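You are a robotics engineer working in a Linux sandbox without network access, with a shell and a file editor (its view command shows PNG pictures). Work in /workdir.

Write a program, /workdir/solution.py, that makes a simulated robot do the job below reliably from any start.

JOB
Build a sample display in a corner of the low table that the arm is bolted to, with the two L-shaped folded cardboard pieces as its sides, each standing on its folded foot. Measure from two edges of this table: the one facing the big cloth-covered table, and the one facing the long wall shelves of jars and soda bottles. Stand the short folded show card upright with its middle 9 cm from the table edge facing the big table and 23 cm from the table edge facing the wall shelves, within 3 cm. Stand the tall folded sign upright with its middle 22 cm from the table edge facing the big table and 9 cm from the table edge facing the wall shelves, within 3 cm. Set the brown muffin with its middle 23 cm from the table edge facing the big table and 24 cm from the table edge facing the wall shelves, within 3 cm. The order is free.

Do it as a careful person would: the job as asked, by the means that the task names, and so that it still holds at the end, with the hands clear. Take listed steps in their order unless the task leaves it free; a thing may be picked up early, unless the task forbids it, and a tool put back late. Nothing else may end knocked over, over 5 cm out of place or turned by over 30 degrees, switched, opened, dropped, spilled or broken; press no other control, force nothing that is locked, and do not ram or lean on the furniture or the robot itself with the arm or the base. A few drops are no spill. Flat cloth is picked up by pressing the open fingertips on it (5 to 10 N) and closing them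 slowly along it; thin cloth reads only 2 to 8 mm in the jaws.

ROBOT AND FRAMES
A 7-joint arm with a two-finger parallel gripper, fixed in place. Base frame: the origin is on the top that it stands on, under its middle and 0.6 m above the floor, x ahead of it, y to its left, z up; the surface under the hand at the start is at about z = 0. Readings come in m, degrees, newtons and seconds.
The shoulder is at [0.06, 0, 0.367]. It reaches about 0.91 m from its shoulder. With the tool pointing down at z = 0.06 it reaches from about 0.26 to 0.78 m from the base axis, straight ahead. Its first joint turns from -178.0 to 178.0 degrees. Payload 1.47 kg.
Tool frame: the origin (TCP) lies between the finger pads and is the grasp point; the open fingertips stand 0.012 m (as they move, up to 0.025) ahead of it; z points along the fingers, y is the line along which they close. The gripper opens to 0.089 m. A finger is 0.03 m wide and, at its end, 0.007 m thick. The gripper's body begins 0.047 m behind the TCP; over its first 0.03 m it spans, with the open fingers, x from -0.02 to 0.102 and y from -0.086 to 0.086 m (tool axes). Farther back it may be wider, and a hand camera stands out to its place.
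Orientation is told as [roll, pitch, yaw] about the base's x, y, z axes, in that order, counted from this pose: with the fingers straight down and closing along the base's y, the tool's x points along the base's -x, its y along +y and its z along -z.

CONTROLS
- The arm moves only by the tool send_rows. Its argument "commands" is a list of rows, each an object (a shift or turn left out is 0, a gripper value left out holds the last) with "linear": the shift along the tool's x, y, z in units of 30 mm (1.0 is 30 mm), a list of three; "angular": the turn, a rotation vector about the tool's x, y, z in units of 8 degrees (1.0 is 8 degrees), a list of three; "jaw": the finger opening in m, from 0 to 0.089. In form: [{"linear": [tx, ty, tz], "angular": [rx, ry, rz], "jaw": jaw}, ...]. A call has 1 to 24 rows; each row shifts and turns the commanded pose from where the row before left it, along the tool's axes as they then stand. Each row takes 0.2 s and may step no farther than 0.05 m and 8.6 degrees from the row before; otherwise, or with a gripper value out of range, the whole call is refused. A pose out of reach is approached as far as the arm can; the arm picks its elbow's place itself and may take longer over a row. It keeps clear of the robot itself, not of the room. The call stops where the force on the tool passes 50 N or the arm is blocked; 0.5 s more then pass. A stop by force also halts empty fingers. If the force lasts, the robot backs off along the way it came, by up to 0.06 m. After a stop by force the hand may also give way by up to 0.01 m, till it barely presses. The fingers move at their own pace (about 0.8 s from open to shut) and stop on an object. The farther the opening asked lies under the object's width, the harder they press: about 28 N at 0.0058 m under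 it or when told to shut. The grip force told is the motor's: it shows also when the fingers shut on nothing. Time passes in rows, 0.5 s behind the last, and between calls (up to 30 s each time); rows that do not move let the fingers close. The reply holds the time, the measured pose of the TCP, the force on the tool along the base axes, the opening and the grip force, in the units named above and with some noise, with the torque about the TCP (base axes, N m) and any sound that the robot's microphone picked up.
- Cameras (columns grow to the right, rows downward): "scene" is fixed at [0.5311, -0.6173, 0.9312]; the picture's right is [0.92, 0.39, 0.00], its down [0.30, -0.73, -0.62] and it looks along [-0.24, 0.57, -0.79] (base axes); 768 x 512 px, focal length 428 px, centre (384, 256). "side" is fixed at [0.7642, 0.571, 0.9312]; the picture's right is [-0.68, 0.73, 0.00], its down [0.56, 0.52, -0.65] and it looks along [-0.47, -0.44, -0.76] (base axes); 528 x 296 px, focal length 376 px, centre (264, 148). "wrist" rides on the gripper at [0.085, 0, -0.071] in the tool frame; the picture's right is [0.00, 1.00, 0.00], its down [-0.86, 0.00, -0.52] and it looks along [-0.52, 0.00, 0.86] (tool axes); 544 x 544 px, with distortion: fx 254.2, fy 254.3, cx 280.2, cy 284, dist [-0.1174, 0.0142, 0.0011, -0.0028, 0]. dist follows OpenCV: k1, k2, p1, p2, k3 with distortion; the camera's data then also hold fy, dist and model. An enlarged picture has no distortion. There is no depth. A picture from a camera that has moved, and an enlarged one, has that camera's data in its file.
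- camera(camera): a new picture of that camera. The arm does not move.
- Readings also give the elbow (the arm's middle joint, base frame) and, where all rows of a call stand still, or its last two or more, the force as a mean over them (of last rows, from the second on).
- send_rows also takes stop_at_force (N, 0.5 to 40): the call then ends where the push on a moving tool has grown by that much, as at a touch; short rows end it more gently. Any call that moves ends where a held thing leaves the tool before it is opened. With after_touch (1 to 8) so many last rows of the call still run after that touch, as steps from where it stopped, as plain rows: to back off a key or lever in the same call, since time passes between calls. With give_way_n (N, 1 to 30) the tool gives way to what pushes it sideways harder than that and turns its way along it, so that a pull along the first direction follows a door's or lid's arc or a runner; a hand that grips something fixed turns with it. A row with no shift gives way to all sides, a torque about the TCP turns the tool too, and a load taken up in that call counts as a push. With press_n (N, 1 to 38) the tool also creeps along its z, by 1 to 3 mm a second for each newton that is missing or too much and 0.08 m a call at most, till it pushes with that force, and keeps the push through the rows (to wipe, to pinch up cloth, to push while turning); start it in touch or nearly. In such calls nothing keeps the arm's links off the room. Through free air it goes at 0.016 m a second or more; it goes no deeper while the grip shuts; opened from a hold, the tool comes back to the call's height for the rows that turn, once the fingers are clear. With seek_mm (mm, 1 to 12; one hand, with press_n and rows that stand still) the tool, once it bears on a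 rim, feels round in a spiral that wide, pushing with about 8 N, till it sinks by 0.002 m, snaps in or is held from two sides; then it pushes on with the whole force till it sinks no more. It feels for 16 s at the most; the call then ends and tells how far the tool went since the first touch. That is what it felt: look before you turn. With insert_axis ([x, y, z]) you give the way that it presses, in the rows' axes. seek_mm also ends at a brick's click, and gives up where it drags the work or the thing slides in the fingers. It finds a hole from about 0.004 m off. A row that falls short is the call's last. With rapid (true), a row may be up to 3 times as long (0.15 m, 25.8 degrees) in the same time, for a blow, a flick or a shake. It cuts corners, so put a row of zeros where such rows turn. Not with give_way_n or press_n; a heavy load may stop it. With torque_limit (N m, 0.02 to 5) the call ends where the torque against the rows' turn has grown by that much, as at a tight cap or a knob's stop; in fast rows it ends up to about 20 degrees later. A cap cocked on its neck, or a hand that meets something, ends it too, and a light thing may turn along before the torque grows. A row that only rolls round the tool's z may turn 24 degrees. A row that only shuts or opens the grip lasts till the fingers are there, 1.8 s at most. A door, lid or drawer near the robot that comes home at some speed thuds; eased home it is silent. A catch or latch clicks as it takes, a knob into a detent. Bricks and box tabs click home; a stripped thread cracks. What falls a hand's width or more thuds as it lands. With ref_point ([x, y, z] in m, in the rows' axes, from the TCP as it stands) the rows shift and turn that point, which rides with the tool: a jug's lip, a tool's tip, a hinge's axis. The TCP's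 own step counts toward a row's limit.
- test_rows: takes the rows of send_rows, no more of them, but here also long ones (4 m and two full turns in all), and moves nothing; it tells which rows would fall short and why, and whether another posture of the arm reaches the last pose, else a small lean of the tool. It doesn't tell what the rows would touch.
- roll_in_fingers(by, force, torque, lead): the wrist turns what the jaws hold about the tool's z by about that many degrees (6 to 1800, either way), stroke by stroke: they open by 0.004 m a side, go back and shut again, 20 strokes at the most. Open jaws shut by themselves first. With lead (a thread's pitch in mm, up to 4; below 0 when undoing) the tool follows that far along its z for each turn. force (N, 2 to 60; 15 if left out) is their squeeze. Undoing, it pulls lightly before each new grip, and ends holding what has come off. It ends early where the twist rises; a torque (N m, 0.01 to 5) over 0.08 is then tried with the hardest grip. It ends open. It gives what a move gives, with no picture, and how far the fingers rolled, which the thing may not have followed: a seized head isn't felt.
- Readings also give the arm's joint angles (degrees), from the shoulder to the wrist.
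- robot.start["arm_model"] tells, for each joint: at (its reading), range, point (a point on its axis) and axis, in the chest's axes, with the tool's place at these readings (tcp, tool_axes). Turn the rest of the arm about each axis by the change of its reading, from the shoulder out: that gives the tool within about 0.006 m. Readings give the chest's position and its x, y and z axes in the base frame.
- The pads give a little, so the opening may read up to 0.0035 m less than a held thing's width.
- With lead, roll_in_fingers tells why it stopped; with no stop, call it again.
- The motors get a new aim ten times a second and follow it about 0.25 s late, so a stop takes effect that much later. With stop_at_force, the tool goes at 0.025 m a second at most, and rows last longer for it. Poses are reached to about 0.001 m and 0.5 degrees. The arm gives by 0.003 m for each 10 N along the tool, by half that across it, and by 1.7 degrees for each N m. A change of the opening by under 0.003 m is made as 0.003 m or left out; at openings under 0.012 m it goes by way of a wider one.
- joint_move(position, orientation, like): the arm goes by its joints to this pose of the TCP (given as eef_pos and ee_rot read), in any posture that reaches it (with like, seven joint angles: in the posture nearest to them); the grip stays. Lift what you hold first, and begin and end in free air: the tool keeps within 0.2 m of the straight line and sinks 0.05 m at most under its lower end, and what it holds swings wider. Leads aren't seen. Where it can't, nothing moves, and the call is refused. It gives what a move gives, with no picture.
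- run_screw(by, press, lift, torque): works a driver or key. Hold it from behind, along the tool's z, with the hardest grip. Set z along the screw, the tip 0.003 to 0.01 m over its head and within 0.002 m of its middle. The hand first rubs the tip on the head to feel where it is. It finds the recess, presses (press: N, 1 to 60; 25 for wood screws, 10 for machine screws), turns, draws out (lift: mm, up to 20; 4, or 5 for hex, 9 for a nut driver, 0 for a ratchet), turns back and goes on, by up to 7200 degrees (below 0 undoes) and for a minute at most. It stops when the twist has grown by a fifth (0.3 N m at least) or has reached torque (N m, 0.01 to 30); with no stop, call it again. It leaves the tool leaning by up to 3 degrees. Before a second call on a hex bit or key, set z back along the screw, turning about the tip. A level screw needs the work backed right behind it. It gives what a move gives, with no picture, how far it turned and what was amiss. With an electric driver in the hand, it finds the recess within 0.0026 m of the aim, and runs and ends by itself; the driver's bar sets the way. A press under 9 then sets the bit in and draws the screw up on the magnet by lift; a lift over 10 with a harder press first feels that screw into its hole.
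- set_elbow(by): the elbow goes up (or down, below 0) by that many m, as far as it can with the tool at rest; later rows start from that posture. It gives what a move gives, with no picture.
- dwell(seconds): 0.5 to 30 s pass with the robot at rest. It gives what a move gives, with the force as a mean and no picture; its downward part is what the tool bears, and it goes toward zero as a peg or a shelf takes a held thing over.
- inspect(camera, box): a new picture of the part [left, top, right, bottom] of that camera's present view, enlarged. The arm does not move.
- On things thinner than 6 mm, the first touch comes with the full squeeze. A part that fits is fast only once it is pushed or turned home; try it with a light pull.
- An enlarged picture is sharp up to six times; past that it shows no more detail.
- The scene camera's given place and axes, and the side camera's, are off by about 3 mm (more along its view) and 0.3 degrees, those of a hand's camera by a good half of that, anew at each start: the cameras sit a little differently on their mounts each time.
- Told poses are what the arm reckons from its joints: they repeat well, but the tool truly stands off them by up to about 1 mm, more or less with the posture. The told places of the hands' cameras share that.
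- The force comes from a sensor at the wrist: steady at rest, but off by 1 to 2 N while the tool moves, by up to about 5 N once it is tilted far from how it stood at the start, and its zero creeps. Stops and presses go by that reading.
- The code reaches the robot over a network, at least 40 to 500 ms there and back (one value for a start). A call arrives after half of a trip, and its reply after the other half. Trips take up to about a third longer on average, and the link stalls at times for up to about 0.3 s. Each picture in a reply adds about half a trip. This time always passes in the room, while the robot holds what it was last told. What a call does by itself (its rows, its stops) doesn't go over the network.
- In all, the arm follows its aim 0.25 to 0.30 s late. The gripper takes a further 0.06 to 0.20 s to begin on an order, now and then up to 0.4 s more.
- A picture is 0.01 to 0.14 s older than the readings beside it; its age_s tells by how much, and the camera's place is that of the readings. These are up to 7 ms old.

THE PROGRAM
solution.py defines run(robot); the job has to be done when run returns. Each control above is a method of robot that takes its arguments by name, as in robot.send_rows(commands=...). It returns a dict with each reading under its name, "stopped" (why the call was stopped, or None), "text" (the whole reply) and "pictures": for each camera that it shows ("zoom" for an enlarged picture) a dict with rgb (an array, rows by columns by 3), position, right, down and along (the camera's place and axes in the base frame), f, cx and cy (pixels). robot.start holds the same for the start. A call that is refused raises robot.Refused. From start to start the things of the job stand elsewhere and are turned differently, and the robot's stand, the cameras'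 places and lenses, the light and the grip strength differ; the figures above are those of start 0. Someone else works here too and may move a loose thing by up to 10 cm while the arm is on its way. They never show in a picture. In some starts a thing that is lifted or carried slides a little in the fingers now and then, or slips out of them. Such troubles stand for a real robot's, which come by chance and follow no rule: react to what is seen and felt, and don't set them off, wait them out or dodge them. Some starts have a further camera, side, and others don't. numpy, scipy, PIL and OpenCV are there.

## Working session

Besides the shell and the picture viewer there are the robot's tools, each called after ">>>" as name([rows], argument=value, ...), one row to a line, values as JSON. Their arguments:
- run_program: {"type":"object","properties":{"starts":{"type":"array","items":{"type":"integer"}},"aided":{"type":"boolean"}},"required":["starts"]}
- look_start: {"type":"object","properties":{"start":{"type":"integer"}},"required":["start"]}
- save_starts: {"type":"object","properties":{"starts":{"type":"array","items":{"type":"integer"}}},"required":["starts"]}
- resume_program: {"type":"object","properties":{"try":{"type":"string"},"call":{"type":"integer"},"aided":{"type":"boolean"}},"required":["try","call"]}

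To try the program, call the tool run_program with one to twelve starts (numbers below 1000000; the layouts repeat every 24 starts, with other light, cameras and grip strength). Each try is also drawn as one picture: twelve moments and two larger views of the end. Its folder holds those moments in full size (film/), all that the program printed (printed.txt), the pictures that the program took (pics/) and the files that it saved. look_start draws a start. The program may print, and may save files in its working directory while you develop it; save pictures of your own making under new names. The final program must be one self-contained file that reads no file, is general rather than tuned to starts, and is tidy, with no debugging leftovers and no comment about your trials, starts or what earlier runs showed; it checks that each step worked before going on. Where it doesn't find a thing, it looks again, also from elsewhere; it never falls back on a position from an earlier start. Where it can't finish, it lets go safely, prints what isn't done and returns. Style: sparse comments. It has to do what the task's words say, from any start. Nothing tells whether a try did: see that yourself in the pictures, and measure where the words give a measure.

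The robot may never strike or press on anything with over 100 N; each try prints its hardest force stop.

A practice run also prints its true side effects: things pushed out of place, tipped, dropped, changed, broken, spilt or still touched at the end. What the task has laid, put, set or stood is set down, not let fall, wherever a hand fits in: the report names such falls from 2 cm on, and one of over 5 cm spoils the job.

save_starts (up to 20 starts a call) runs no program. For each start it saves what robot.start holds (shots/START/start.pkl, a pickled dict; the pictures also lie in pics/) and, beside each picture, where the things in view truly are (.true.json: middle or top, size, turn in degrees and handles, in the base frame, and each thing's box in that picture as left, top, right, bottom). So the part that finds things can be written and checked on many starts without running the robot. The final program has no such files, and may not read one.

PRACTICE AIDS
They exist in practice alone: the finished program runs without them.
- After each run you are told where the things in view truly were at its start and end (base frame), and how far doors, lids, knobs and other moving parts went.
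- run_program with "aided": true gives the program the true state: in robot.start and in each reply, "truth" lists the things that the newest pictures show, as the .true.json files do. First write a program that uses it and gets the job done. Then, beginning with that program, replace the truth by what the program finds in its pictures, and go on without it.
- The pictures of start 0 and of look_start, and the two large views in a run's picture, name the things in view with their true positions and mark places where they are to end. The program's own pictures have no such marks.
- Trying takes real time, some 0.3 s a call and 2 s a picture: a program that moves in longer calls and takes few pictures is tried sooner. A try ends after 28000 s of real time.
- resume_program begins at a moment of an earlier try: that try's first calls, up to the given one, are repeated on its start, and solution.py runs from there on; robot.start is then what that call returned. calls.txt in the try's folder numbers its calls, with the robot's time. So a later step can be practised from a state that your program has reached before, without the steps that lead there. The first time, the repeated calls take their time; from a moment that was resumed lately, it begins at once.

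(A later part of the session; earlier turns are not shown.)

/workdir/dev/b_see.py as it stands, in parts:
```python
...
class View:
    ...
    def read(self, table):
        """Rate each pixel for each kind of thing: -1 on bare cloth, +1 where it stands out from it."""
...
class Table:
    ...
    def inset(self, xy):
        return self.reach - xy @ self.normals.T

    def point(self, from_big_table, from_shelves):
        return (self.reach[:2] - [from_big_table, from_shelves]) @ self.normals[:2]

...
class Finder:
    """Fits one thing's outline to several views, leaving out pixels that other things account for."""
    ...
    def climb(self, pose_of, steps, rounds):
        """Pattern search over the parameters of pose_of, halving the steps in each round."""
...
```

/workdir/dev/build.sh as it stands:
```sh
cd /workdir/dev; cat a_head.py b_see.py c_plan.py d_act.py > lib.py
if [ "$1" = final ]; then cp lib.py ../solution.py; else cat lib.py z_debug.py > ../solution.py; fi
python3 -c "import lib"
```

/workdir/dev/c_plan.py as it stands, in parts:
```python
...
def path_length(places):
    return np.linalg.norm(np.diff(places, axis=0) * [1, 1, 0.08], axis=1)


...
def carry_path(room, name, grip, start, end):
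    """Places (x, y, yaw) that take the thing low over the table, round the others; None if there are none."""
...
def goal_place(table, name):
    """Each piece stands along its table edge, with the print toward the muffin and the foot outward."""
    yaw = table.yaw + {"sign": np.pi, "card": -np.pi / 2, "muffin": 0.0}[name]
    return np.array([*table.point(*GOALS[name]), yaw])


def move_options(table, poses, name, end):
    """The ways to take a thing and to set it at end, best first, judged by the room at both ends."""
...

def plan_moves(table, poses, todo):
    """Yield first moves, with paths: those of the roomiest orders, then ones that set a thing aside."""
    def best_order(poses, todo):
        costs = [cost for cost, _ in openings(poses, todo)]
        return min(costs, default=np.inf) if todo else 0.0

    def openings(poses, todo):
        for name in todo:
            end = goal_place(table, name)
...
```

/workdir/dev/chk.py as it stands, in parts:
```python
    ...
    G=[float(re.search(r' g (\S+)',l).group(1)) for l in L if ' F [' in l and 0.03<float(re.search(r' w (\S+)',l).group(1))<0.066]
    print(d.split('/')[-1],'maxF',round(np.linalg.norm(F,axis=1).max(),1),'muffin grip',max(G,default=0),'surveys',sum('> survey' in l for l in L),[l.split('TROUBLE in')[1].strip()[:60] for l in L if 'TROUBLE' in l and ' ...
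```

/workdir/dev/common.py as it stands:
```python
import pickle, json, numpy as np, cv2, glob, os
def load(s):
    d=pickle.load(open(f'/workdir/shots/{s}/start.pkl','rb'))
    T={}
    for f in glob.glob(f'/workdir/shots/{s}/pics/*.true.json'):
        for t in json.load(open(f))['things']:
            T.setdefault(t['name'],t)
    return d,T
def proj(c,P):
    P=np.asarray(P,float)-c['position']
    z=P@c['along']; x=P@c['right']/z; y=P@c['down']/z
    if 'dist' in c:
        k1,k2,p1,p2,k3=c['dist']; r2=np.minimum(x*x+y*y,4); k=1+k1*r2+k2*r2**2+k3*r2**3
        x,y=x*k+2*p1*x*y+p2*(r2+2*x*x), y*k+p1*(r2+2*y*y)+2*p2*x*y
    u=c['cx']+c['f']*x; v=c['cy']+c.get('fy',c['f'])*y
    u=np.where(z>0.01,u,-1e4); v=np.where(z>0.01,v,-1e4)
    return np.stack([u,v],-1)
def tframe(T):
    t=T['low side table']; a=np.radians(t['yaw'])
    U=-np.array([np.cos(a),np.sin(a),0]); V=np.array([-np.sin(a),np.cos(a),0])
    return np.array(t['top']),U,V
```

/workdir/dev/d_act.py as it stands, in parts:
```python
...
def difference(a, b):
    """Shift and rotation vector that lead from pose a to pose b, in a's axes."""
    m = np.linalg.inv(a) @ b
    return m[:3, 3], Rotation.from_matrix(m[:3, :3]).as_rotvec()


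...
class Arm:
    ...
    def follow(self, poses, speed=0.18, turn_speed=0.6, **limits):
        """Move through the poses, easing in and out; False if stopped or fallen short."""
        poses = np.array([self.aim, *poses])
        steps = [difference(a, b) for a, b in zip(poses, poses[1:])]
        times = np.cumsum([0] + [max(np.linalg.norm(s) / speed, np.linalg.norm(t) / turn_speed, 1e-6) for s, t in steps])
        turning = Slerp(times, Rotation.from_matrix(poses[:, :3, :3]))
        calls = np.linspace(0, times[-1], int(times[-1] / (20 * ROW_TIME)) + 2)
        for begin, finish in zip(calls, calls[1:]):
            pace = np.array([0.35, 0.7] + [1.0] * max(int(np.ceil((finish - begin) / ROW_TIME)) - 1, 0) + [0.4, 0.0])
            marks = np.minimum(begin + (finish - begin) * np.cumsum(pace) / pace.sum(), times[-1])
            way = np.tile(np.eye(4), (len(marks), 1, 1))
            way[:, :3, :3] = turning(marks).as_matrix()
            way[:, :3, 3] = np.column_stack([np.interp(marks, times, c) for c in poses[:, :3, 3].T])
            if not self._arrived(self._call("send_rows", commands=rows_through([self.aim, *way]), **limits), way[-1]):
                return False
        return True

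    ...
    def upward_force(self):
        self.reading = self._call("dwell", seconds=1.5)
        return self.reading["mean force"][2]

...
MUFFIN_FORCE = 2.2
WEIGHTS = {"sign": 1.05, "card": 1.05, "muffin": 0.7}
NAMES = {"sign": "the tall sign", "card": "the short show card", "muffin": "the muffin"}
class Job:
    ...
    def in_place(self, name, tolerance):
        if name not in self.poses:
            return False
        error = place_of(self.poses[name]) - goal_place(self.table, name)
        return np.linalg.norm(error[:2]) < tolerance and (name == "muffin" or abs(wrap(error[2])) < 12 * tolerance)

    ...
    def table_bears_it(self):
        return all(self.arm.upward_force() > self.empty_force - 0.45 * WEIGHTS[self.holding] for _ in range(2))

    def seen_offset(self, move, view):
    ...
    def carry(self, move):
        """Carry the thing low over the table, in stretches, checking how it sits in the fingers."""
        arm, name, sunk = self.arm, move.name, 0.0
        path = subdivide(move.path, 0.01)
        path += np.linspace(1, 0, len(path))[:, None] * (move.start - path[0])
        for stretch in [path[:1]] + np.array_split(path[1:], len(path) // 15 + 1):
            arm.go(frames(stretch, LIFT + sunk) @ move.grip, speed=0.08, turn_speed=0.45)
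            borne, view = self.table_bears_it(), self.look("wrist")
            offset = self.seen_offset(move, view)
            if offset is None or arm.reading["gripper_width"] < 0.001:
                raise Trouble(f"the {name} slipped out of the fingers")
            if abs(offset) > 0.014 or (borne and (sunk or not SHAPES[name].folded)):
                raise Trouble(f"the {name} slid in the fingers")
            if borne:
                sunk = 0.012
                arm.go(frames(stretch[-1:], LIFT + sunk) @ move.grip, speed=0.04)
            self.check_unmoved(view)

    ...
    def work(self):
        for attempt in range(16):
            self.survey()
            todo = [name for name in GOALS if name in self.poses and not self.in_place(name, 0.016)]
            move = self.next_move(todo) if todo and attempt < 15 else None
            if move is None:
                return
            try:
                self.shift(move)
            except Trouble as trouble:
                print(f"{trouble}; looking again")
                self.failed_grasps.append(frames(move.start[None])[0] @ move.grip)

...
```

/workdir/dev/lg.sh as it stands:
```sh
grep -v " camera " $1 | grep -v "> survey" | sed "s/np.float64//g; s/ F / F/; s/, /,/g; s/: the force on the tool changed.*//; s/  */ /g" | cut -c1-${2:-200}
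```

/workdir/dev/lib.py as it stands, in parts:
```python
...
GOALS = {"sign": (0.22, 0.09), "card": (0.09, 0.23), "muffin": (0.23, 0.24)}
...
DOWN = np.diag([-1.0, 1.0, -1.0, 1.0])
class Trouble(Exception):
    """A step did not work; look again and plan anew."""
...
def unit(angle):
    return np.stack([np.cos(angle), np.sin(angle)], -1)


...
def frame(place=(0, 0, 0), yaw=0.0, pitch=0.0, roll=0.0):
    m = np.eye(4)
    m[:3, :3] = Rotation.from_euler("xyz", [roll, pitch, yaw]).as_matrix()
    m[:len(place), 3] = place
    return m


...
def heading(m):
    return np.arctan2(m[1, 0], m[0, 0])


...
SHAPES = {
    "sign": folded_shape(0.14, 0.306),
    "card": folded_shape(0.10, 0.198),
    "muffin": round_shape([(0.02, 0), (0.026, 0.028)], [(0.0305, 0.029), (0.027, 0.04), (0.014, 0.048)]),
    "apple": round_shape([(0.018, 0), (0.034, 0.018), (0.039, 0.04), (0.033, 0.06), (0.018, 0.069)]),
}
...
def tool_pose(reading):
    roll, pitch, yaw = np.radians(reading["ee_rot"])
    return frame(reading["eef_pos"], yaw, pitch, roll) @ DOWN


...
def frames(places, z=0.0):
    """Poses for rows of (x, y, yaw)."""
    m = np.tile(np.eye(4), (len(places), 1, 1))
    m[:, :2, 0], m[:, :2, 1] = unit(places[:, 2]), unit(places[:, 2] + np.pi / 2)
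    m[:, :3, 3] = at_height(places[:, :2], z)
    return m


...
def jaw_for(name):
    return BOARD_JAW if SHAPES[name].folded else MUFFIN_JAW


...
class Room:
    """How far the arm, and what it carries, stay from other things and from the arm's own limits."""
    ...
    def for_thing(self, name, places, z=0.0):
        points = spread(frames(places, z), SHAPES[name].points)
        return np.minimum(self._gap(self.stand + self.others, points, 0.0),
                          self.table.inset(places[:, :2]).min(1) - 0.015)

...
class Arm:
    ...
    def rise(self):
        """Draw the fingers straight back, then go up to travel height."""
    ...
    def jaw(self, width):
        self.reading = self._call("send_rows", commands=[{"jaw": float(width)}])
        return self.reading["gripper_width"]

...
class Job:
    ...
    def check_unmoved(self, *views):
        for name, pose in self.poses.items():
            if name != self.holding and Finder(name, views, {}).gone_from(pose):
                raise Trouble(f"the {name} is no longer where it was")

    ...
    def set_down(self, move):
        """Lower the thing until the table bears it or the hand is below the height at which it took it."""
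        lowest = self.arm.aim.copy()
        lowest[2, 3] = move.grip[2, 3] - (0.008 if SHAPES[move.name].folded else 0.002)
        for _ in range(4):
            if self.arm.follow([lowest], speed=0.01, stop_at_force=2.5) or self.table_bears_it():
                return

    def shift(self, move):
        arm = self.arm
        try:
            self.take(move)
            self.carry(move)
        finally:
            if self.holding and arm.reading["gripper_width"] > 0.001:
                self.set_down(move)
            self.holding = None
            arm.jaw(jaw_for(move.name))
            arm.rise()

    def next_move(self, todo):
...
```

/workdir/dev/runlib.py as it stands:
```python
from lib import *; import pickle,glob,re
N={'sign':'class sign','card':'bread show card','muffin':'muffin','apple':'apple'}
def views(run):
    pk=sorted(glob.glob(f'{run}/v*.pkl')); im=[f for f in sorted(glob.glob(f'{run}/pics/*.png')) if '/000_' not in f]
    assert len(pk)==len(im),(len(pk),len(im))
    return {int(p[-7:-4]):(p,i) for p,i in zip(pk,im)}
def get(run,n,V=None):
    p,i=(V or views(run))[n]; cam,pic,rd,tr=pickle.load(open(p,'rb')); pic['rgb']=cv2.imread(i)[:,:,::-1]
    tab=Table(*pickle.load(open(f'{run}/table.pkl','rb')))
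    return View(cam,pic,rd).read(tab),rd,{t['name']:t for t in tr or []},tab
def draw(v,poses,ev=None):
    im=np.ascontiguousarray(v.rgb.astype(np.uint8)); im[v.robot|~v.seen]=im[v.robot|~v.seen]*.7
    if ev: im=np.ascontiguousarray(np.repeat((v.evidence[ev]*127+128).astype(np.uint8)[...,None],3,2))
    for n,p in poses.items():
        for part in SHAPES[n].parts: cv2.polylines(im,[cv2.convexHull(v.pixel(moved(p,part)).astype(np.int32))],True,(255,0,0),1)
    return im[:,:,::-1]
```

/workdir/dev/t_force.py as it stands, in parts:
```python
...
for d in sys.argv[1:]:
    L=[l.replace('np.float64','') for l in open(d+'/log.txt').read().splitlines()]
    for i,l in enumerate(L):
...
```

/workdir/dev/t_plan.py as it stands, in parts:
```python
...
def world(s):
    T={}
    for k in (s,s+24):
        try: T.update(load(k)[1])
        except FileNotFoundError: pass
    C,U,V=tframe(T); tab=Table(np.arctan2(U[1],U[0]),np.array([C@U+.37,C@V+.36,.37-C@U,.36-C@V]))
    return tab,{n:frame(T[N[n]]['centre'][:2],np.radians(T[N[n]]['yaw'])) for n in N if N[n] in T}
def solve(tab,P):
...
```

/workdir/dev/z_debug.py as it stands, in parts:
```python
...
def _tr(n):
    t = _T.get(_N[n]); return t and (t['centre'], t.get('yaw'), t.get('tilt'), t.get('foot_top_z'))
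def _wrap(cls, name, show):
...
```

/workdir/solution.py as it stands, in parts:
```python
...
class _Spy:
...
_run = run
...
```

```bash
cd /workdir/dev && for s in 13 19 20; do echo == $s; sh lg.sh ../runs/009_start$s/log.txt 170 | grep -E "seen_offset|TROUBLE|next_move|dwell|send_ [0-9]+ 2.5|survey" | sed 's/ q \[[^]]*\]//' | awk '/next_move/{p=($0~/sign/)} p'; done
```

```text
== 13
 > next_move ('sign',(1.9),'tilt',0,[[0.34,0.43,-2.35],[0.36,-0.02,-2.35],[0.45,-0.1,-2.35],[0.56,-0.1,-2.35],[0.63,-0.06,-2.36]])
122 dwell 0 t 201.2 [0.345,0.424,0.281] [-10.0,0.1,-136.9] F[0.48,-0.79,-0.34] w 0.0548 g 0.0 
127 dwell 0 t 208.2 [0.345,0.423,0.295] [-10.0,0.1,-136.9] F[0.39,-0.4,-1.17] w 0.0027 g 18.2 
 > seen_offset ((0.0),[0.335,0.435,0.016],([0.334,0.434,0.168],-137.0,0,[0.015,0.322]))
130 dwell 0 t 213.9 [0.353,0.295,0.294] [-10.1,-0.3,-136.4] F[0.4,-0.54,-1.54] w 0.0027 g 17.9 
 > seen_offset (0.0012,[0.341,0.306,0.015],([0.337,0.305,0.154],-136.0,0,[0.0,0.307]))
133 dwell 0 t 219.6 [0.361,0.167,0.295] [-10.1,-0.2,-136.4] F[0.01,-0.51,-1.56] w 0.0027 g 18.0 
 > seen_offset ((0.0),[0.35,0.178,0.016],([0.347,0.177,0.154],-136.0,0,[0.001,0.308]))
136 dwell 0 t 225.3 [0.37,0.039,0.295] [-10.0,-0.1,-135.9] F[0.37,-0.24,-1.69] w 0.0027 g 18.4 
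 > seen_offset ((0.0),[0.359,0.05,0.015],([0.355,0.049,0.154],-136.0,0,[0.0,0.308]))
139 dwell 0 t 231.2 [0.417,-0.072,0.295] [-10.0,-0.1,-135.5] F[0.43,-0.66,-1.54] w 0.0027 g 18.3 
 > seen_offset ((0.0),[0.406,-0.061,0.015],([0.402,-0.063,0.154],-135.0,0,[0.0,0.308]))
142 dwell 0 t 236.9 [0.528,-0.114,0.296] [-10.5,-0.4,-135.3] F[-1.66,-0.85,3.28] w 0.0032 g 18.8 
143 dwell 0 t 239.1 [0.529,-0.114,0.296] [-10.5,-0.3,-135.3] F[-1.51,-0.74,3.06] w 0.0032 g 18.5 
 > seen_offset (0.0025,[0.515,-0.103,0.017],([0.51,-0.104,0.155],-135.0,1,[0.0,0.309]))
147 dwell 0 t 246.6 [0.643,-0.067,0.307] [-10.0,-0.1,-135.5] F[0.39,-0.54,-1.34] w 0.0027 g 18.3 
 > seen_offset (0.0038,[0.632,-0.056,0.028],([0.627,-0.058,0.165],-135.0,1,[0.011,0.319]))
149 send_ 21 2.5 t 249.6 [0.643,-0.067,0.296] [-10.0,0.0,-135.5] F[0.5,-0.5,-0.2] w 0.0027 g 18.3 stopped in row 10
150 dwell 0 t 251.8 [0.643,-0.066,0.296] [-10.0,-0.1,-135.5] F[0.37,-0.7,0.09] w 0.0027 g 17.7 
151 dwell 0 t 254.0 [0.643,-0.066,0.296] [-10.0,-0.1,-135.5] F[0.37,-0.68,0.13] w 0.0027 g 18.7 
== 19
 > next_move ('sign',(0.4),'tilt',0,[[0.15,0.38,-1.57],[0.26,0.5,-1.57],[0.4,0.5,-1.57],[0.44,0.46,-1.31],[0.49,0.36,-1.58]])
59 dwell 0 t 87.9 [0.172,0.379,0.28] [-10.0,0.1,-90.4] F[0.04,-0.25,0.1] w 0.0545 g 0.1 
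64 dwell 0 t 94.1 [0.171,0.379,0.294] [-9.9,0.1,-90.4] F[0.01,-0.18,-1.09] w 0.0028 g 24.9 
 > seen_offset (0.0012,[0.156,0.379,0.015],([0.156,0.378,0.168],-90.0,0,[0.015,0.322]))
67 dwell 0 t 99.1 [0.248,0.47,0.296] [-10.2,0.0,-90.4] F[-1.0,-1.28,2.4] w 0.0028 g 25.3 
68 dwell 0 t 101.2 [0.248,0.47,0.296] [-10.2,0.1,-90.4] F[-0.87,-1.03,2.3] w 0.0028 g 25.1 
 > seen_offset (0.0137,[0.231,0.471,0.016],([0.228,0.456,0.154],-90.0,1,[0.0,0.308]))
72 dwell 0 t 107.8 [0.354,0.498,0.306] [-9.9,0.1,-90.5] F[-0.12,-0.12,-1.09] w 0.0028 g 24.8 
 > seen_offset (0.0112,[0.339,0.498,0.027],([0.335,0.485,0.16],-90.0,0,[0.006,0.313]))
75 dwell 0 t 112.7 [0.451,0.459,0.307] [-9.8,0.1,-75.5] F[0.1,-0.14,-1.13] w 0.0028 g 25.1 
 > seen_offset (0.0113,[0.437,0.456,0.027],([0.437,0.442,0.16],-76.0,0,[0.006,0.313]))
78 dwell 0 t 118.3 [0.505,0.361,0.306] [-9.9,0.1,-90.2] F[0.07,-0.15,-0.98] w 0.0028 g 25.3 
 > seen_offset (0.0125,[0.491,0.362,0.027],([0.486,0.348,0.159],-90.0,0,[0.006,0.312]))
80 send_ 21 2.5 t 120.2 [0.505,0.36,0.301] [-9.9,0.1,-90.2] F[0.4,-0.1,0.2] w 0.0028 g 25.2 stopped in row 6
81 dwell 0 t 122.3 [0.506,0.36,0.301] [-9.9,0.1,-90.2] F[0.3,-0.28,0.14] w 0.0028 g 25.2 
82 dwell 0 t 124.3 [0.506,0.36,0.301] [-9.9,0.1,-90.2] F[0.29,-0.24,0.04] w 0.0028 g 24.9 
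== 20
 > next_move ('sign',(0.5),'tilt',0,[[0.06,0.5,-1.57],[0.4,0.5,-1.57],[0.48,0.42,-1.57],[0.49,0.36,-1.58]])
59 dwell 0 t 95.5 [0.074,0.505,0.28] [-10.0,-0.1,-88.7] F[-0.06,-0.19,0.24] w 0.0552 g 0.1 
64 dwell 0 t 102.4 [0.074,0.505,0.295] [-10.0,-0.1,-88.8] F[0.1,-0.07,-1.01] w 0.0028 g 25.0 
 > seen_offset (-0.005,[0.059,0.504,0.016],([0.057,0.506,0.155],-89.0,0,[0.001,0.308]))
67 dwell 0 t 108.1 [0.203,0.504,0.295] [-10.0,-0.1,-88.7] F[-0.13,-0.03,-0.89] w 0.0028 g 25.0 
 > seen_offset (-0.005,[0.188,0.503,0.016],([0.187,0.505,0.155],-89.0,0,[0.001,0.308]))
70 dwell 0 t 113.7 [0.332,0.503,0.296] [-9.9,-0.1,-89.2] F[-0.12,0.06,-0.74] w 0.0028 g 25.0 
 > seen_offset (-0.005,[0.318,0.502,0.016],([0.316,0.505,0.155],-89.0,0,[0.002,0.308]))
73 dwell 0 t 120.2 [0.449,0.469,0.296] [-9.9,0.2,-89.6] F[-0.09,-0.04,-0.12] w 0.0028 g 24.7 
74 dwell 0 t 122.4 [0.449,0.469,0.296] [-9.9,0.2,-89.6] F[-0.07,0.02,0.09] w 0.0028 g 25.8 
 > seen_offset (-0.0075,[0.434,0.47,0.017],([0.432,0.474,0.154],-90.0,0,[0.0,0.307]))
78 dwell 0 t 129.8 [0.508,0.359,0.308] [-9.9,0.3,-90.1] F[-0.06,0.05,-0.97] w 0.0028 g 25.4 
 > seen_offset (-0.0087,[0.494,0.361,0.028],([0.492,0.364,0.165],-90.0,0,[0.012,0.319]))
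80 send_ 21 2.5 t 132.8 [0.509,0.359,0.296] [-10.0,0.2,-90.1] F[0.1,0.2,0.7] w 0.0028 g 25.3 stopped in row 10
81 dwell 0 t 134.9 [0.509,0.36,0.296] [-10.0,0.2,-90.1] F[0.15,0.16,0.4] w 0.0028 g 25.1 
82 dwell 0 t 137.1 [0.509,0.36,0.296] [-10.0,0.2,-90.1] F[0.11,0.15,0.32] w 0.0028 g 25.1 
```

```bash
cd /workdir/dev && cat > t_up.py <<'EOF'
import sys
from runlib import *
from multiprocessing import Pool
def one(d):
    V=views(d); out=[]
    L=[l.replace('np.float64','') for l in open(d+'/log.txt').read().splitlines()]
    for l in L:
        if '> next_move' in l: name=l.split("'")[1] if "'" in l else None; base=None
        if ' camera wrist' in l: n=int(l.split()[0])
        if '> sight' in l: sn=n; sp=eval(l.split('> sight')[1])[2]
        if '> seen_offset' in l:
            def fit(n,grip):
                v,rd,tr,tab=get(d,n,V); held=tool_pose(rd)@np.linalg.inv(grip)
                f=Finder(name,[v],{}); _,x=f.climb(lambda x,z: held@frame((x,0,z)),[.005,.005],3)
                return x,held,tr.get(N[name])
            if base is None:
                v,rd,tr,tab=get(d,sn,V)
                tool=tool_pose(rd); yaw=np.radians(sp[2])
                if name=='muffin': yaw=np.arctan2(-tool[1,0],-tool[0,0])
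                grip=np.linalg.inv(frame(sp[:2],yaw))@tool
                base=fit(sn,grip)[0]
            x,held,t=fit(n,grip)
            if t: 
                z=t['foot_top_z'][0] if 'foot_top_z' in t else t['centre'][2]-.024
                out.append((name,d[-7:],n,z-held[2,3],x[1],x[1]-base[1],x[0],x[0]-base[0]))
    return out
R=sum(Pool(8).map(one,sys.argv[1:]),[])
for name in ('sign','card','muffin'):
    A=np.array([r[3:] for r in R if r[0]==name])*1000
    for lab,m in (('held',A[:,0]>-6),('slid',A[:,0]<=-6)):
        if m.any(): print(name,lab,m.sum(),'raw err',np.percentile(A[m,1]-A[m,0],[0,5,50,95,100]).round(),'rel err',np.percentile(A[m,2]-A[m,0],[0,5,50,95,100]).round(),'x',np.percentile(A[m,3],[0,5,50,95,100]).round(),'relx',np.percentile(A[m,4],[0,5,50,95,100]).round())
EOF
nproc; OMP_NUM_THREADS=1 python3 t_up.py ../runs/008_* ../runs/009_*
```

```text
2
sign held 103 raw err [-21. -14.  -0.  12.  14.] rel err [-21. -15.  -0.  11.  13.] x [-2. -1.  0.  2.  6.] relx [-2. -1.  0.  1.  6.]
sign slid 29 raw err [-6. -5.  7. 26. 27.] rel err [-3. -3.  6. 25. 25.] x [-14.  -8.   1.  11.  14.] relx [-14.  -8.   1.  12.  15.]
card held 103 raw err [-22. -12.   5.  11.  28.] rel err [-23. -15.   2.   8.  21.] x [-4. -2.  0.  2.  5.] relx [-4. -2.  0.  4.  4.]
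card slid 26 raw err [-0.  1. 11. 27. 47.] rel err [-2. -1. 10. 24. 44.] x [-21. -13.   2.  14.  21.] relx [-21. -13.   2.  14.  21.]
muffin held 81 raw err [-10.  -7.  -1.   2.   3.] rel err [-10.  -5.  -1.   1.   1.] x [-2. -2.  1. 10. 15.] relx [-1. -1.  0.  6. 15.]
```

```bash
cd /workdir/dev && cat t_plan.py; cat > t_mv.py <<'EOF'
import sys,numpy as np
from lib import *
for d in sys.argv[1:]:
    L=[l.replace('np.float64','').replace('array','') for l in open(d+'/log.txt').read().splitlines()]
    last=None;flag=False
    for l in L:
        if '> survey' in l:
            P=eval(l.split('> survey')[1])[0]
            if flag: print(d[-8:],last['muffin'][0][:2],'->',P['muffin'][0][:2],'d',np.hypot(*np.subtract(last['muffin'][0][:2],P['muffin'][0][:2])).round(3),{k:np.hypot(*np.subtract(v[0][:2],P['muffin'][0][:2])).round(3).item() for k,v in P.items() if k!='muffin'}); flag=False
            last=P
        if 'TROUBLE' in l and 'no longer' in l: flag=True
EOF
python3 t_mv.py ../runs/00[6-9]_*
```

```text
from lib import *; from common import load,tframe; import time,sys
N={'sign':'class sign','card':'bread show card','muffin':'muffin','apple':'apple'}
def world(s):
    T={}
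    for k in (s,s+24):
        try: T.update(load(k)[1])
        except FileNotFoundError: pass
    C,U,V=tframe(T); tab=Table(np.arctan2(U[1],U[0]),np.array([C@U+.37,C@V+.36,.37-C@U,.36-C@V]))
    return tab,{n:frame(T[N[n]]['centre'][:2],np.radians(T[N[n]]['yaw'])) for n in N if N[n] in T}
def solve(tab,P):
    todo=list(GOALS); out=''
    for k in range(6):
        if not todo: break
        m=next(plan_moves(tab,P,todo),None)
        if m is None: out+=' STUCK'; break
        room=Room(tab,{n:p for n,p in P.items() if n!=m.name}); g=room.for_carry(m.name,m.grip,subdivide(m.path,.005))
        v=room.for_visit(m.name,m.grip,np.array([m.start,m.end]))
        P[m.name]=frames(m.end[None])[0]
        park=np.linalg.norm(m.end[:2]-goal_place(tab,m.name)[:2])>.01
        todo=[n for n in GOALS if n in todo and n!=m.name or n==m.name and park]
        out+=f" | {m.name[:4]}{'*'*int(park)} t{np.degrees(np.arcsin(m.grip[2,0])):.0f} v{v[0]*1e3:.0f},{v[1]*1e3:.0f} c{g.min()*1e3:.0f} n{len(m.path)} L{path_length(m.path).sum():.2f}"
    return out
if __name__=='__main__':
    for s in range(24):
        t0=time.time(); print(s,solve(*world(s)),f'{time.time()-t0:.1f}s',flush=True)
_start17 [0.174, -0.057] -> [0.207, 0.032] d 0.095 {'sign': 0.563, 'card': 0.26, 'apple': 0.415}
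7_start1 [0.208, 0.075] -> [0.228, 0.015] d 0.063 {'sign': 0.28, 'card': 0.386, 'apple': 0.283}
_start10 [0.292, 0.226] -> [0.227, 0.282] d 0.086 {'sign': 0.277, 'card': 0.353, 'apple': 0.467}
_start11 [0.017, 0.311] -> [0.108, 0.278] d 0.097 {'sign': 0.395, 'card': 0.324, 'apple': 0.422}
8_start5 [0.316, 0.146] -> [0.299, 0.053] d 0.095 {'sign': 0.328, 'card': 0.308, 'apple': 0.356}
8_start6 [0.266, 0.224] -> [0.233, 0.161] d 0.071 {'sign': 0.356, 'card': 0.274, 'apple': 0.251}
8_start8 [0.407, 0.126] -> [0.43, 0.035] d 0.094 {'sign': 0.35, 'card': 0.244, 'apple': 0.394}
_start13 [0.445, 0.061] -> [0.437, 0.005] d 0.057 {'sign': 0.442, 'card': 0.196, 'apple': 0.38}
_start34 [0.292, 0.226] -> [0.34, 0.282] d 0.074 {'sign': 0.165, 'card': 0.275, 'apple': 0.416}
```

```bash
cd /workdir/dev && python3 - <<'EOF'
s = open('d_act.py').read()
s = s.replace('''        return all(self.arm.upward_force() > self.empty_force - 0.45 * WEIGHTS[self.holding] for _ in range(2))
''', '''        return self.empty_force - self.arm.upward_force() < LEAST_WEIGHT[self.holding]
''')
s = s.replace('WEIGHTS = {"sign": 1.05, "card": 1.05, "muffin": 0.7}', 'LEAST_WEIGHT = {"sign": 0.5, "card": 0.5, "muffin": 0.15}')
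s = s.replace('seconds=1.5)', 'seconds=1.0)')
s = s.replace('''            if abs(offset) > 0.014 or (borne and (sunk or not SHAPES[name].folded)):
                raise Trouble(f"the {name} slid in the fingers")
''', '''            if abs(offset) > (0.014 if folded else 0.022) or (borne and (sunk or not folded)):
                raise Trouble(f"the {name} no longer sits in the fingers as it was taken")
''')
s = s.replace("arm, name, sunk = self.arm, move.name, 0.0", "arm, name, folded, sunk = self.arm, move.name, SHAPES[move.name].folded, 0.0")
s = s.replace("self.in_place(name, 0.016)", "self.in_place(name, 0.013)")
open('d_act.py', 'w').write(s)
EOF
sh build.sh; cat > t_plan2.py <<'EOF'
from t_plan import *
from multiprocessing import Pool
def one(a):
    s,name,k=a; rng=np.random.default_rng(s*100+k); tab,P=world(s)
    for _ in range(50):
        xy=P[name][:2,3]+rng.uniform(.05,.1)*unit(rng.uniform(0,2*np.pi)); pl=np.array([*xy,heading(P[name])])
        if Room(tab,{n:p for n,p in P.items() if n!=name}).for_thing(name,pl[None])[0]>.012 and tab.inset(xy).min()>.05: break
    P[name]=frames(pl[None])[0]; t0=time.time(); out=solve(tab,P)
    return s,name,xy.round(3).tolist(),out,time.time()-t0
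if __name__=='__main__':
    name=sys.argv[1]; n=0
    for r in Pool(2).imap(one,[(s,name,k) for s in range(24) for k in range(int(sys.argv[2]))]):
        n+=1
        if 'STUCK' in r[3] or '*' in r[3]: print(*r[:4],f'{r[4]:.0f}s',flush=True)
    print(n,'cases')
EOF
OMP_NUM_THREADS=1 timeout 570 python3 t_plan2.py muffin 8
```

```text
2 muffin [0.14, 0.101]  STUCK 9s
2 muffin [0.139, 0.165]  STUCK 9s
2 muffin [0.131, 0.202]  STUCK 8s
2 muffin [0.138, 0.144]  STUCK 9s
14 muffin [0.098, 0.223]  STUCK 8s
14 muffin [0.116, 0.201]  STUCK 8s
192 cases
```

```bash
cd /workdir/dev && python3 - <<'EOF'
from common import load
st=load(0)[0]
for j in st['arm_model']['joints'] if isinstance(st['arm_model'],dict) and 'joints' in st['arm_model'] else [st['arm_model']]: print(j)
EOF
cat > t_plan3.py <<'EOF'
from t_plan import *
import lib
def grips2(name,g0=lib.grips):
    if name!='muffin': return g0(name)
    return [(frame((0, 0, 0.031 + 0.01 * abs(np.sin(tilt))), pitch=tilt) @ DOWN, 8 * abs(tilt)) for tilt in np.radians([0, -12, -24, -32, 12,24,36,48,60])]
lib.grips=grips2
for s,xy in [(2,[.14,.101]),(2,[.139,.165]),(2,[.131,.202]),(2,[.138,.144]),(14,[.098,.223]),(14,[.116,.201]),(2,[.15,.101]),(2,[.16,.101]),(2,[.17,.101])]:
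    tab,P=world(s); P['muffin']=frame(xy); print(s,xy,solve(tab,P),flush=True)
EOF
python3 t_plan3.py
```

```text
{'at': [60.54, -10.87, -31.58, 119.46, -5.99, 69.98, -148.57], 'range': [[-175.0, 175.0], [-116.0, 118.0], [-175.0, 175.0], [-3.0, 181.0], [-175.0, 175.0], [-95.0, 178.0], [-175.0, 175.0]], 'point': [[0.06, 0.0, 0.0], [0.06, 0.0, 0.0], [0.0328, -0.0481, 0.2878], [0.0784, -0.0234, 0.2962], [0.3795, 0.1515, 0.2511], [0.3795, 0.1515, 0.2511], [0.4442, 0.1912, 0.1541]], 'axis': [[0.0, 0.0, 1.0], [-0.8707, 0.4919, 0.0], [-0.0928, -0.1642, 0.9821], [-0.4887, 0.8669, 0.0988], [0.801, 0.4906, -0.3431], [-0.5221, 0.8529, 0.0007], [-0.001, 0.0003, -1.0]], 'slides': [False, False, False, False, False, False, False], 'tcp': [0.4441, 0.1913, 0.0043], 'tool_axes': [[-1.0, -0.0007, 0.001], [-0.0007, 1.0, 0.0003], [-0.001, 0.0003, -1.0]]}
2 [0.14, 0.101]  STUCK
2 [0.139, 0.165]  | card t0 v50,47 c44 n2 L0.49 | sign t0 v50,45 c19 n4 L0.40 | sign* t0 v45,50 c43 n4 L0.38 | sign t0 v50,45 c47 n4 L0.38 | sign* t0 v45,50 c43 n4 L0.38 | sign t0 v50,45 c47 n4 L0.38
2 [0.131, 0.202]  | sign t0 v50,45 c6 n3 L0.39 | card t0 v50,47 c44 n3 L0.50 | sign* t0 v45,50 c43 n4 L0.38 | sign t0 v50,45 c47 n4 L0.38 | sign* t0 v45,50 c43 n4 L0.38 | sign t0 v50,45 c47 n4 L0.38
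2 [0.138, 0.144]  STUCK
14 [0.098, 0.223]  STUCK
14 [0.116, 0.201]  STUCK
2 [0.15, 0.101]  | muff t-24 v8,50 c4 n3 L0.33 | sign t0 v50,45 c19 n7 L0.55 | card t0 v50,47 c43 n5 L0.62
2 [0.16, 0.101]  | muff t-24 v17,50 c10 n3 L0.32 | sign t0 v50,45 c19 n7 L0.55 | card t0 v50,47 c43 n5 L0.62
2 [0.17, 0.101]  | muff t-24 v25,50 c15 n3 L0.31 | sign t0 v50,45 c19 n7 L0.55 | card t0 v50,47 c43 n5 L0.62
```

```bash
cd /workdir/dev && python3 - <<'EOF'
p = open('c_plan.py').read()
a = p.index("def plan_moves(")
p = p[:a] + '''def after(poses, move):
    return {**poses, move.name: frames(move.end[None])[0]}


def openings(table, poses, todo):
    """Moves of a thing to its goal, each after the cost of the best order that begins with it."""
    for name in todo:
        options = move_options(table, poses, name, goal_place(table, name))
        if options:
            rest = best_order(table, after(poses, options[0]), [n for n in todo if n != name])
            yield from ((move.cost + rest, move) for move in options)


def best_order(table, poses, todo):
    return min((cost for cost, _ in openings(table, poses, todo)), default=np.inf) if todo else 0.0


def detours(table, poses, todo):
    """Moves that set a thing aside, each after the cost of the best order that follows."""
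    ticks = np.arange(0.1, 0.65, 0.12)
    for name, spot in itertools.product([n for n in GOALS if n in poses], itertools.product(ticks, ticks)):
        options = move_options(table, poses, name, np.array([*table.point(*spot), heading(poses[name])]))
        if options and options[0].cost < 12 and path_length([options[0].start, options[0].end])[0] > 0.08:
            rest = best_order(table, after(poses, options[0]), sorted({name, *todo}))
            yield options[0].cost + rest + 10 * (name not in todo), options[0]


def with_paths(table, poses, candidates):
    for cost, move in sorted(candidates, key=lambda candidate: candidate[0])[:12]:
        if np.isfinite(cost):
            room = Room(table, {n: p for n, p in poses.items() if n != move.name})
            move.path = carry_path(room, move.name, move.grip, move.start, move.end)
            if move.path is not None:
                yield move


def plan_moves(table, poses, todo):
    """Yield first moves: those of the roomiest orders, then detours that clear the way for another thing."""
    yield from with_paths(table, poses, openings(table, poses, todo))
    for move in with_paths(table, poses, detours(table, poses, todo)):
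        cleared = after(poses, move)
        if any(with_paths(table, cleared, openings(table, cleared, [n for n in todo if n != move.name]))):
            yield move
'''
open('c_plan.py', 'w').write(p)
EOF
sh build.sh; OMP_NUM_THREADS=1 timeout 280 python3 t_plan2.py sign 5;  OMP_NUM_THREADS=1 timeout 280 python3 t_plan2.py card 5
```

```text
120 cases
120 cases
```

```bash
cd /workdir/dev && python3 - <<'EOF'
s = open('d_act.py').read()
s = s.replace('''                self.set_down(move)
            self.holding = None
            arm.jaw(jaw_for(move.name))
            arm.rise()
''', '''                self.set_down(move)
                arm.jaw(jaw_for(move.name))
            self.holding = None
            arm.rise()
''')
open('d_act.py', 'w').write(s)
EOF
sh build.sh; for d in ../runs/00[789]_*; do [ -f $d/pics/000_side.png ] || echo -n "noside:${d##*_} "; done; echo; sed -n '/^# -* the job/,$p' d_act.py; awk 'length>120' lib.py; python3 -m pyflakes lib.py 2>&1 | head
```

```text
# ---------------------------------------------------------------- the job

SURVEYS = ([(-32, 0.42, 0.5), (0, 0.42, 0.5), (32, 0.42, 0.5)],
           [(-52, 0.38, 0.52), (-16, 0.48, 0.48), (16, 0.48, 0.48), (52, 0.38, 0.52)],
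           [(-42, 0.3, 0.55), (-10, 0.3, 0.55), (20, 0.36, 0.55), (66, 0.3, 0.55)])
MUFFIN_FORCE = 2.2
LEAST_WEIGHT = {"sign": 0.5, "card": 0.5, "muffin": 0.15}
NAMES = {"sign": "the tall sign", "card": "the short show card", "muffin": "the muffin"}


class Job:
    def __init__(self, robot):
        self.arm = Arm(robot)
        self.first_views = [View(name, picture, robot.start) for name, picture in robot.start["pictures"].items()]
        self.fixed_cameras = [name for name in ("scene", "side") if name in robot.start["pictures"]]
        self.table, self.poses, self.failed_grasps = None, {}, []
        self.holding, self.empty_force = None, 0.0

    def survey(self):
        """Look over the table, from other places too if need be, and note where the things stand."""
        arm, self.poses = self.arm, {}
        for stations in SURVEYS:
            arm.rise()
            middle = (self.table or rough_table(self.first_views)).centre - SHOULDER[:2]
            bearing = np.arctan2(middle[1], middle[0])
            if wrap(arm_layout(arm.aim[None])[2][0] - bearing) > 0:
                stations = stations[::-1]
            views = []
            for offset, radius, z in stations:
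                toward = bearing + np.radians(offset)
                try:
                    arm.travel(frame(at_height(SHOULDER[:2] + radius * unit(toward), z), toward + np.pi) @ DOWN)
                except Trouble as trouble:
                    print(trouble)
                views.append(arm.look("wrist"))
            views += [arm.look(camera) for camera in self.fixed_cameras]
            if self.table is None:
                self.first_views += views
                self.table = find_table(self.first_views)
            if self.table is not None:
                found = find_things([view.read(self.table) for view in views], self.table)
                if len(found) >= len(self.poses):
                    self.poses = found
                if len(found) == len(SHAPES):
                    return

    def in_place(self, name, tolerance):
        if name not in self.poses:
            return False
        error = place_of(self.poses[name]) - goal_place(self.table, name)
        return np.linalg.norm(error[:2]) < tolerance and (name == "muffin" or abs(wrap(error[2])) < 12 * tolerance)

    def look(self, camera):
        return self.arm.look(camera).read(self.table)

    def check_unmoved(self, *views):
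        for name, pose in self.poses.items():
            if name != self.holding and Finder(name, views, {}).gone_from(pose):
                raise Trouble(f"the {name} is no longer where it was")

    def sight(self, name, tolerance):
        """Measure the thing anew from the hand's camera."""
        view = self.look("wrist")
        self.check_unmoved(view)
        finder = Finder(name, [view], self.poses)
        _, pose = finder.refine(self.poses[name], 0.003, 3)
        change = place_of(pose) - place_of(self.poses[name])
        change[2] = wrap(change[2])
        shown, bare = finder.support(pose)
        if np.linalg.norm(change[:2]) > tolerance or abs(change[2]) > 0.15 or shown[0] < 0.1 or bare[0] > 0.15:
            raise Trouble(f"the {name} is not seen where it is expected")
        self.poses[name] = pose
        return change

    def take(self, move):
        arm, name = self.arm, move.name
        _, above, hover, _ = way_down(frames(move.start[None]) @ move.grip)[0]
        arm.jaw(jaw_for(name))
        self.check_unmoved(self.look("wrist"), self.look("scene"))
        arm.go([above])
        if above[2, 3] - hover[2, 3] > 0.06:
            self.check_unmoved(self.look("wrist"))
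        arm.go([hover], speed=0.14)
        move.start = move.start + self.sight(name, 0.015)
        _, _, hover, grasp = way_down(frames(move.start[None]) @ move.grip)[0]
        arm.go([hover])
        arm.go([grasp], speed=0.025, stop_at_force=5)
        self.empty_force = arm.upward_force()
        self.sight(name, 0.008)
        self.holding = name
        if SHAPES[name].folded:
            arm.jaw(0.016)
            if not 0.001 < arm.jaw(0.0) < 0.007:
                raise Trouble(f"the fingers did not close on the {name}'s board")
        else:
            self.squeeze_gently(SHAPES[name].width)

    def squeeze_gently(self, width):
        for opening in np.arange(width + 0.002, width - 0.02, -0.0032):
            self.arm.jaw(opening)
            if self.arm.reading["grip_force"] > MUFFIN_FORCE:
                return
        if self.arm.reading["grip_force"] < 0.8:
            raise Trouble("the fingers did not find the muffin")

    def table_bears_it(self):
        return self.empty_force - self.arm.upward_force() < LEAST_WEIGHT[self.holding]

    def seen_offset(self, move, view):
        """How far the thing has slid across the fingers; None if it is not between them."""
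        held, finder = self.arm.pose @ np.linalg.inv(move.grip), Finder(move.name, [view], self.poses)
        _, (across, up) = finder.climb(lambda x, z: held @ frame((x, 0, z)), [0.005, 0.005], 3)
        shown, bare = finder.support(held @ frame((across, 0, up)))
        return across if shown[0] > 0.1 and bare[0] < 0.15 else None

    def carry(self, move):
        """Carry the thing low over the table, in stretches, checking how it sits in the fingers."""
        arm, name, folded, sunk = self.arm, move.name, SHAPES[move.name].folded, 0.0
        path = subdivide(move.path, 0.01)
        path += np.linspace(1, 0, len(path))[:, None] * (move.start - path[0])
        for stretch in [path[:1]] + np.array_split(path[1:], len(path) // 15 + 1):
            arm.go(frames(stretch, LIFT + sunk) @ move.grip, speed=0.08, turn_speed=0.45)
            borne, view = self.table_bears_it(), self.look("wrist")
            offset = self.seen_offset(move, view)
            if offset is None or arm.reading["gripper_width"] < 0.001:
                raise Trouble(f"the {name} slipped out of the fingers")
            if abs(offset) > (0.014 if folded else 0.022) or (borne and (sunk or not folded)):
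                raise Trouble(f"the {name} no longer sits in the fingers as it was taken")
            if borne:
                sunk = 0.012
                arm.go(frames(stretch[-1:], LIFT + sunk) @ move.grip, speed=0.04)
            self.check_unmoved(view)

    def set_down(self, move):
        """Lower the thing until the table bears it or the hand is below the height at which it took it."""
        lowest = self.arm.aim.copy()
        lowest[2, 3] = move.grip[2, 3] - (0.008 if SHAPES[move.name].folded else 0.002)
        for _ in range(4):
            if self.arm.follow([lowest], speed=0.01, stop_at_force=2.5) or self.table_bears_it():
                return

    def shift(self, move):
        arm = self.arm
        try:
            self.take(move)
            self.carry(move)
        finally:
            if self.holding and arm.reading["gripper_width"] > 0.001:
                self.set_down(move)
                arm.jaw(jaw_for(move.name))
            self.holding = None
            arm.rise()

    def next_move(self, todo):
        """The best planned move that the arm confirms it can make; the arm is then over its start."""
        for move in plan_moves(self.table, self.poses, todo):
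            first, last = way_down(frames(np.array([move.start, move.end])) @ move.grip)
            path = subdivide(move.path, max(path_length(move.path).sum() / 14, 0.02))
            if sum(np.allclose(first[-1], grasp, atol=0.03) for grasp in self.failed_grasps) >= 2:
                continue
            try:
                self.arm.travel(first[0])
                if self.arm.can_reach([*first[1:], *(frames(path, LIFT) @ move.grip), *last[:0:-1]]):
                    return move
            except Trouble as trouble:
                print(trouble)
        return None

    def work(self):
        for attempt in range(16):
            self.survey()
            todo = [name for name in GOALS if name in self.poses and not self.in_place(name, 0.013)]
            move = self.next_move(todo) if todo and attempt < 15 else None
            if move is None:
                return
            try:
                self.shift(move)
            except Trouble as trouble:
                print(f"{trouble}; looking again")
                self.failed_grasps.append(frames(move.start[None])[0] @ move.grip)

    def report(self):
        if self.table is None:
            print("Not done: the table's edges were not found.")
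            return
        for name, label in NAMES.items():
            if name not in self.poses:
                print(f"Not done: {label} was not found standing on the table.")
                continue
            big, shelves = 100 * self.table.inset(self.poses[name][:2, 3])[:2]
            print(f"{'Done' if self.in_place(name, 0.028) else 'Not done'}: {label} stands {big:.1f} cm from "
                  f"the big table's side and {shelves:.1f} cm from the shelves' side.")


def run(robot):
    job = Job(robot)
    try:
        job.work()
    except Trouble as trouble:
        print(trouble)
    job.report()
        times = np.cumsum([0] + [max(np.linalg.norm(s) / speed, np.linalg.norm(t) / turn_speed, 1e-6) for s, t in steps])
python3.13: No module named pyflakes
```

```bash
cd /workdir && for d in shots/*; do ls $d/pics | grep -q side || echo -n "noside:${d##*/} "; done; echo; ls shots | wc -l; ls runs/008_start3/pics | grep -c side; cd dev; python3 - <<'EOF'
s = open('d_act.py').read()
s = s.replace('''        steps = [difference(a, b) for a, b in zip(poses, poses[1:])]
        times = np.cumsum([0] + [max(np.linalg.norm(s) / speed, np.linalg.norm(t) / turn_speed, 1e-6) for s, t in steps])
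''', '''        steps = np.linalg.norm([difference(a, b) for a, b in zip(poses, poses[1:])], axis=2)
        times = np.cumsum([0, *(steps / [speed, turn_speed]).max(1).clip(1e-6)])
''')
open('d_act.py', 'w').write(s)
EOF
sh build.sh
```

```text
40
12
```

```bash
cd /workdir/dev && cat >> build.sh <<'EOF'
if [ "$1" = noside ]; then sed -i 's/^    _run(_Spy(robot))/    robot.start["pictures"].pop("side", None); _run(_Spy(robot))/' ../solution.py; fi
EOF
sh build.sh noside; tail -3 ../solution.py
```

```text
_run = run
def run(robot):
    robot.start["pictures"].pop("side", None); _run(_Spy(robot))
```

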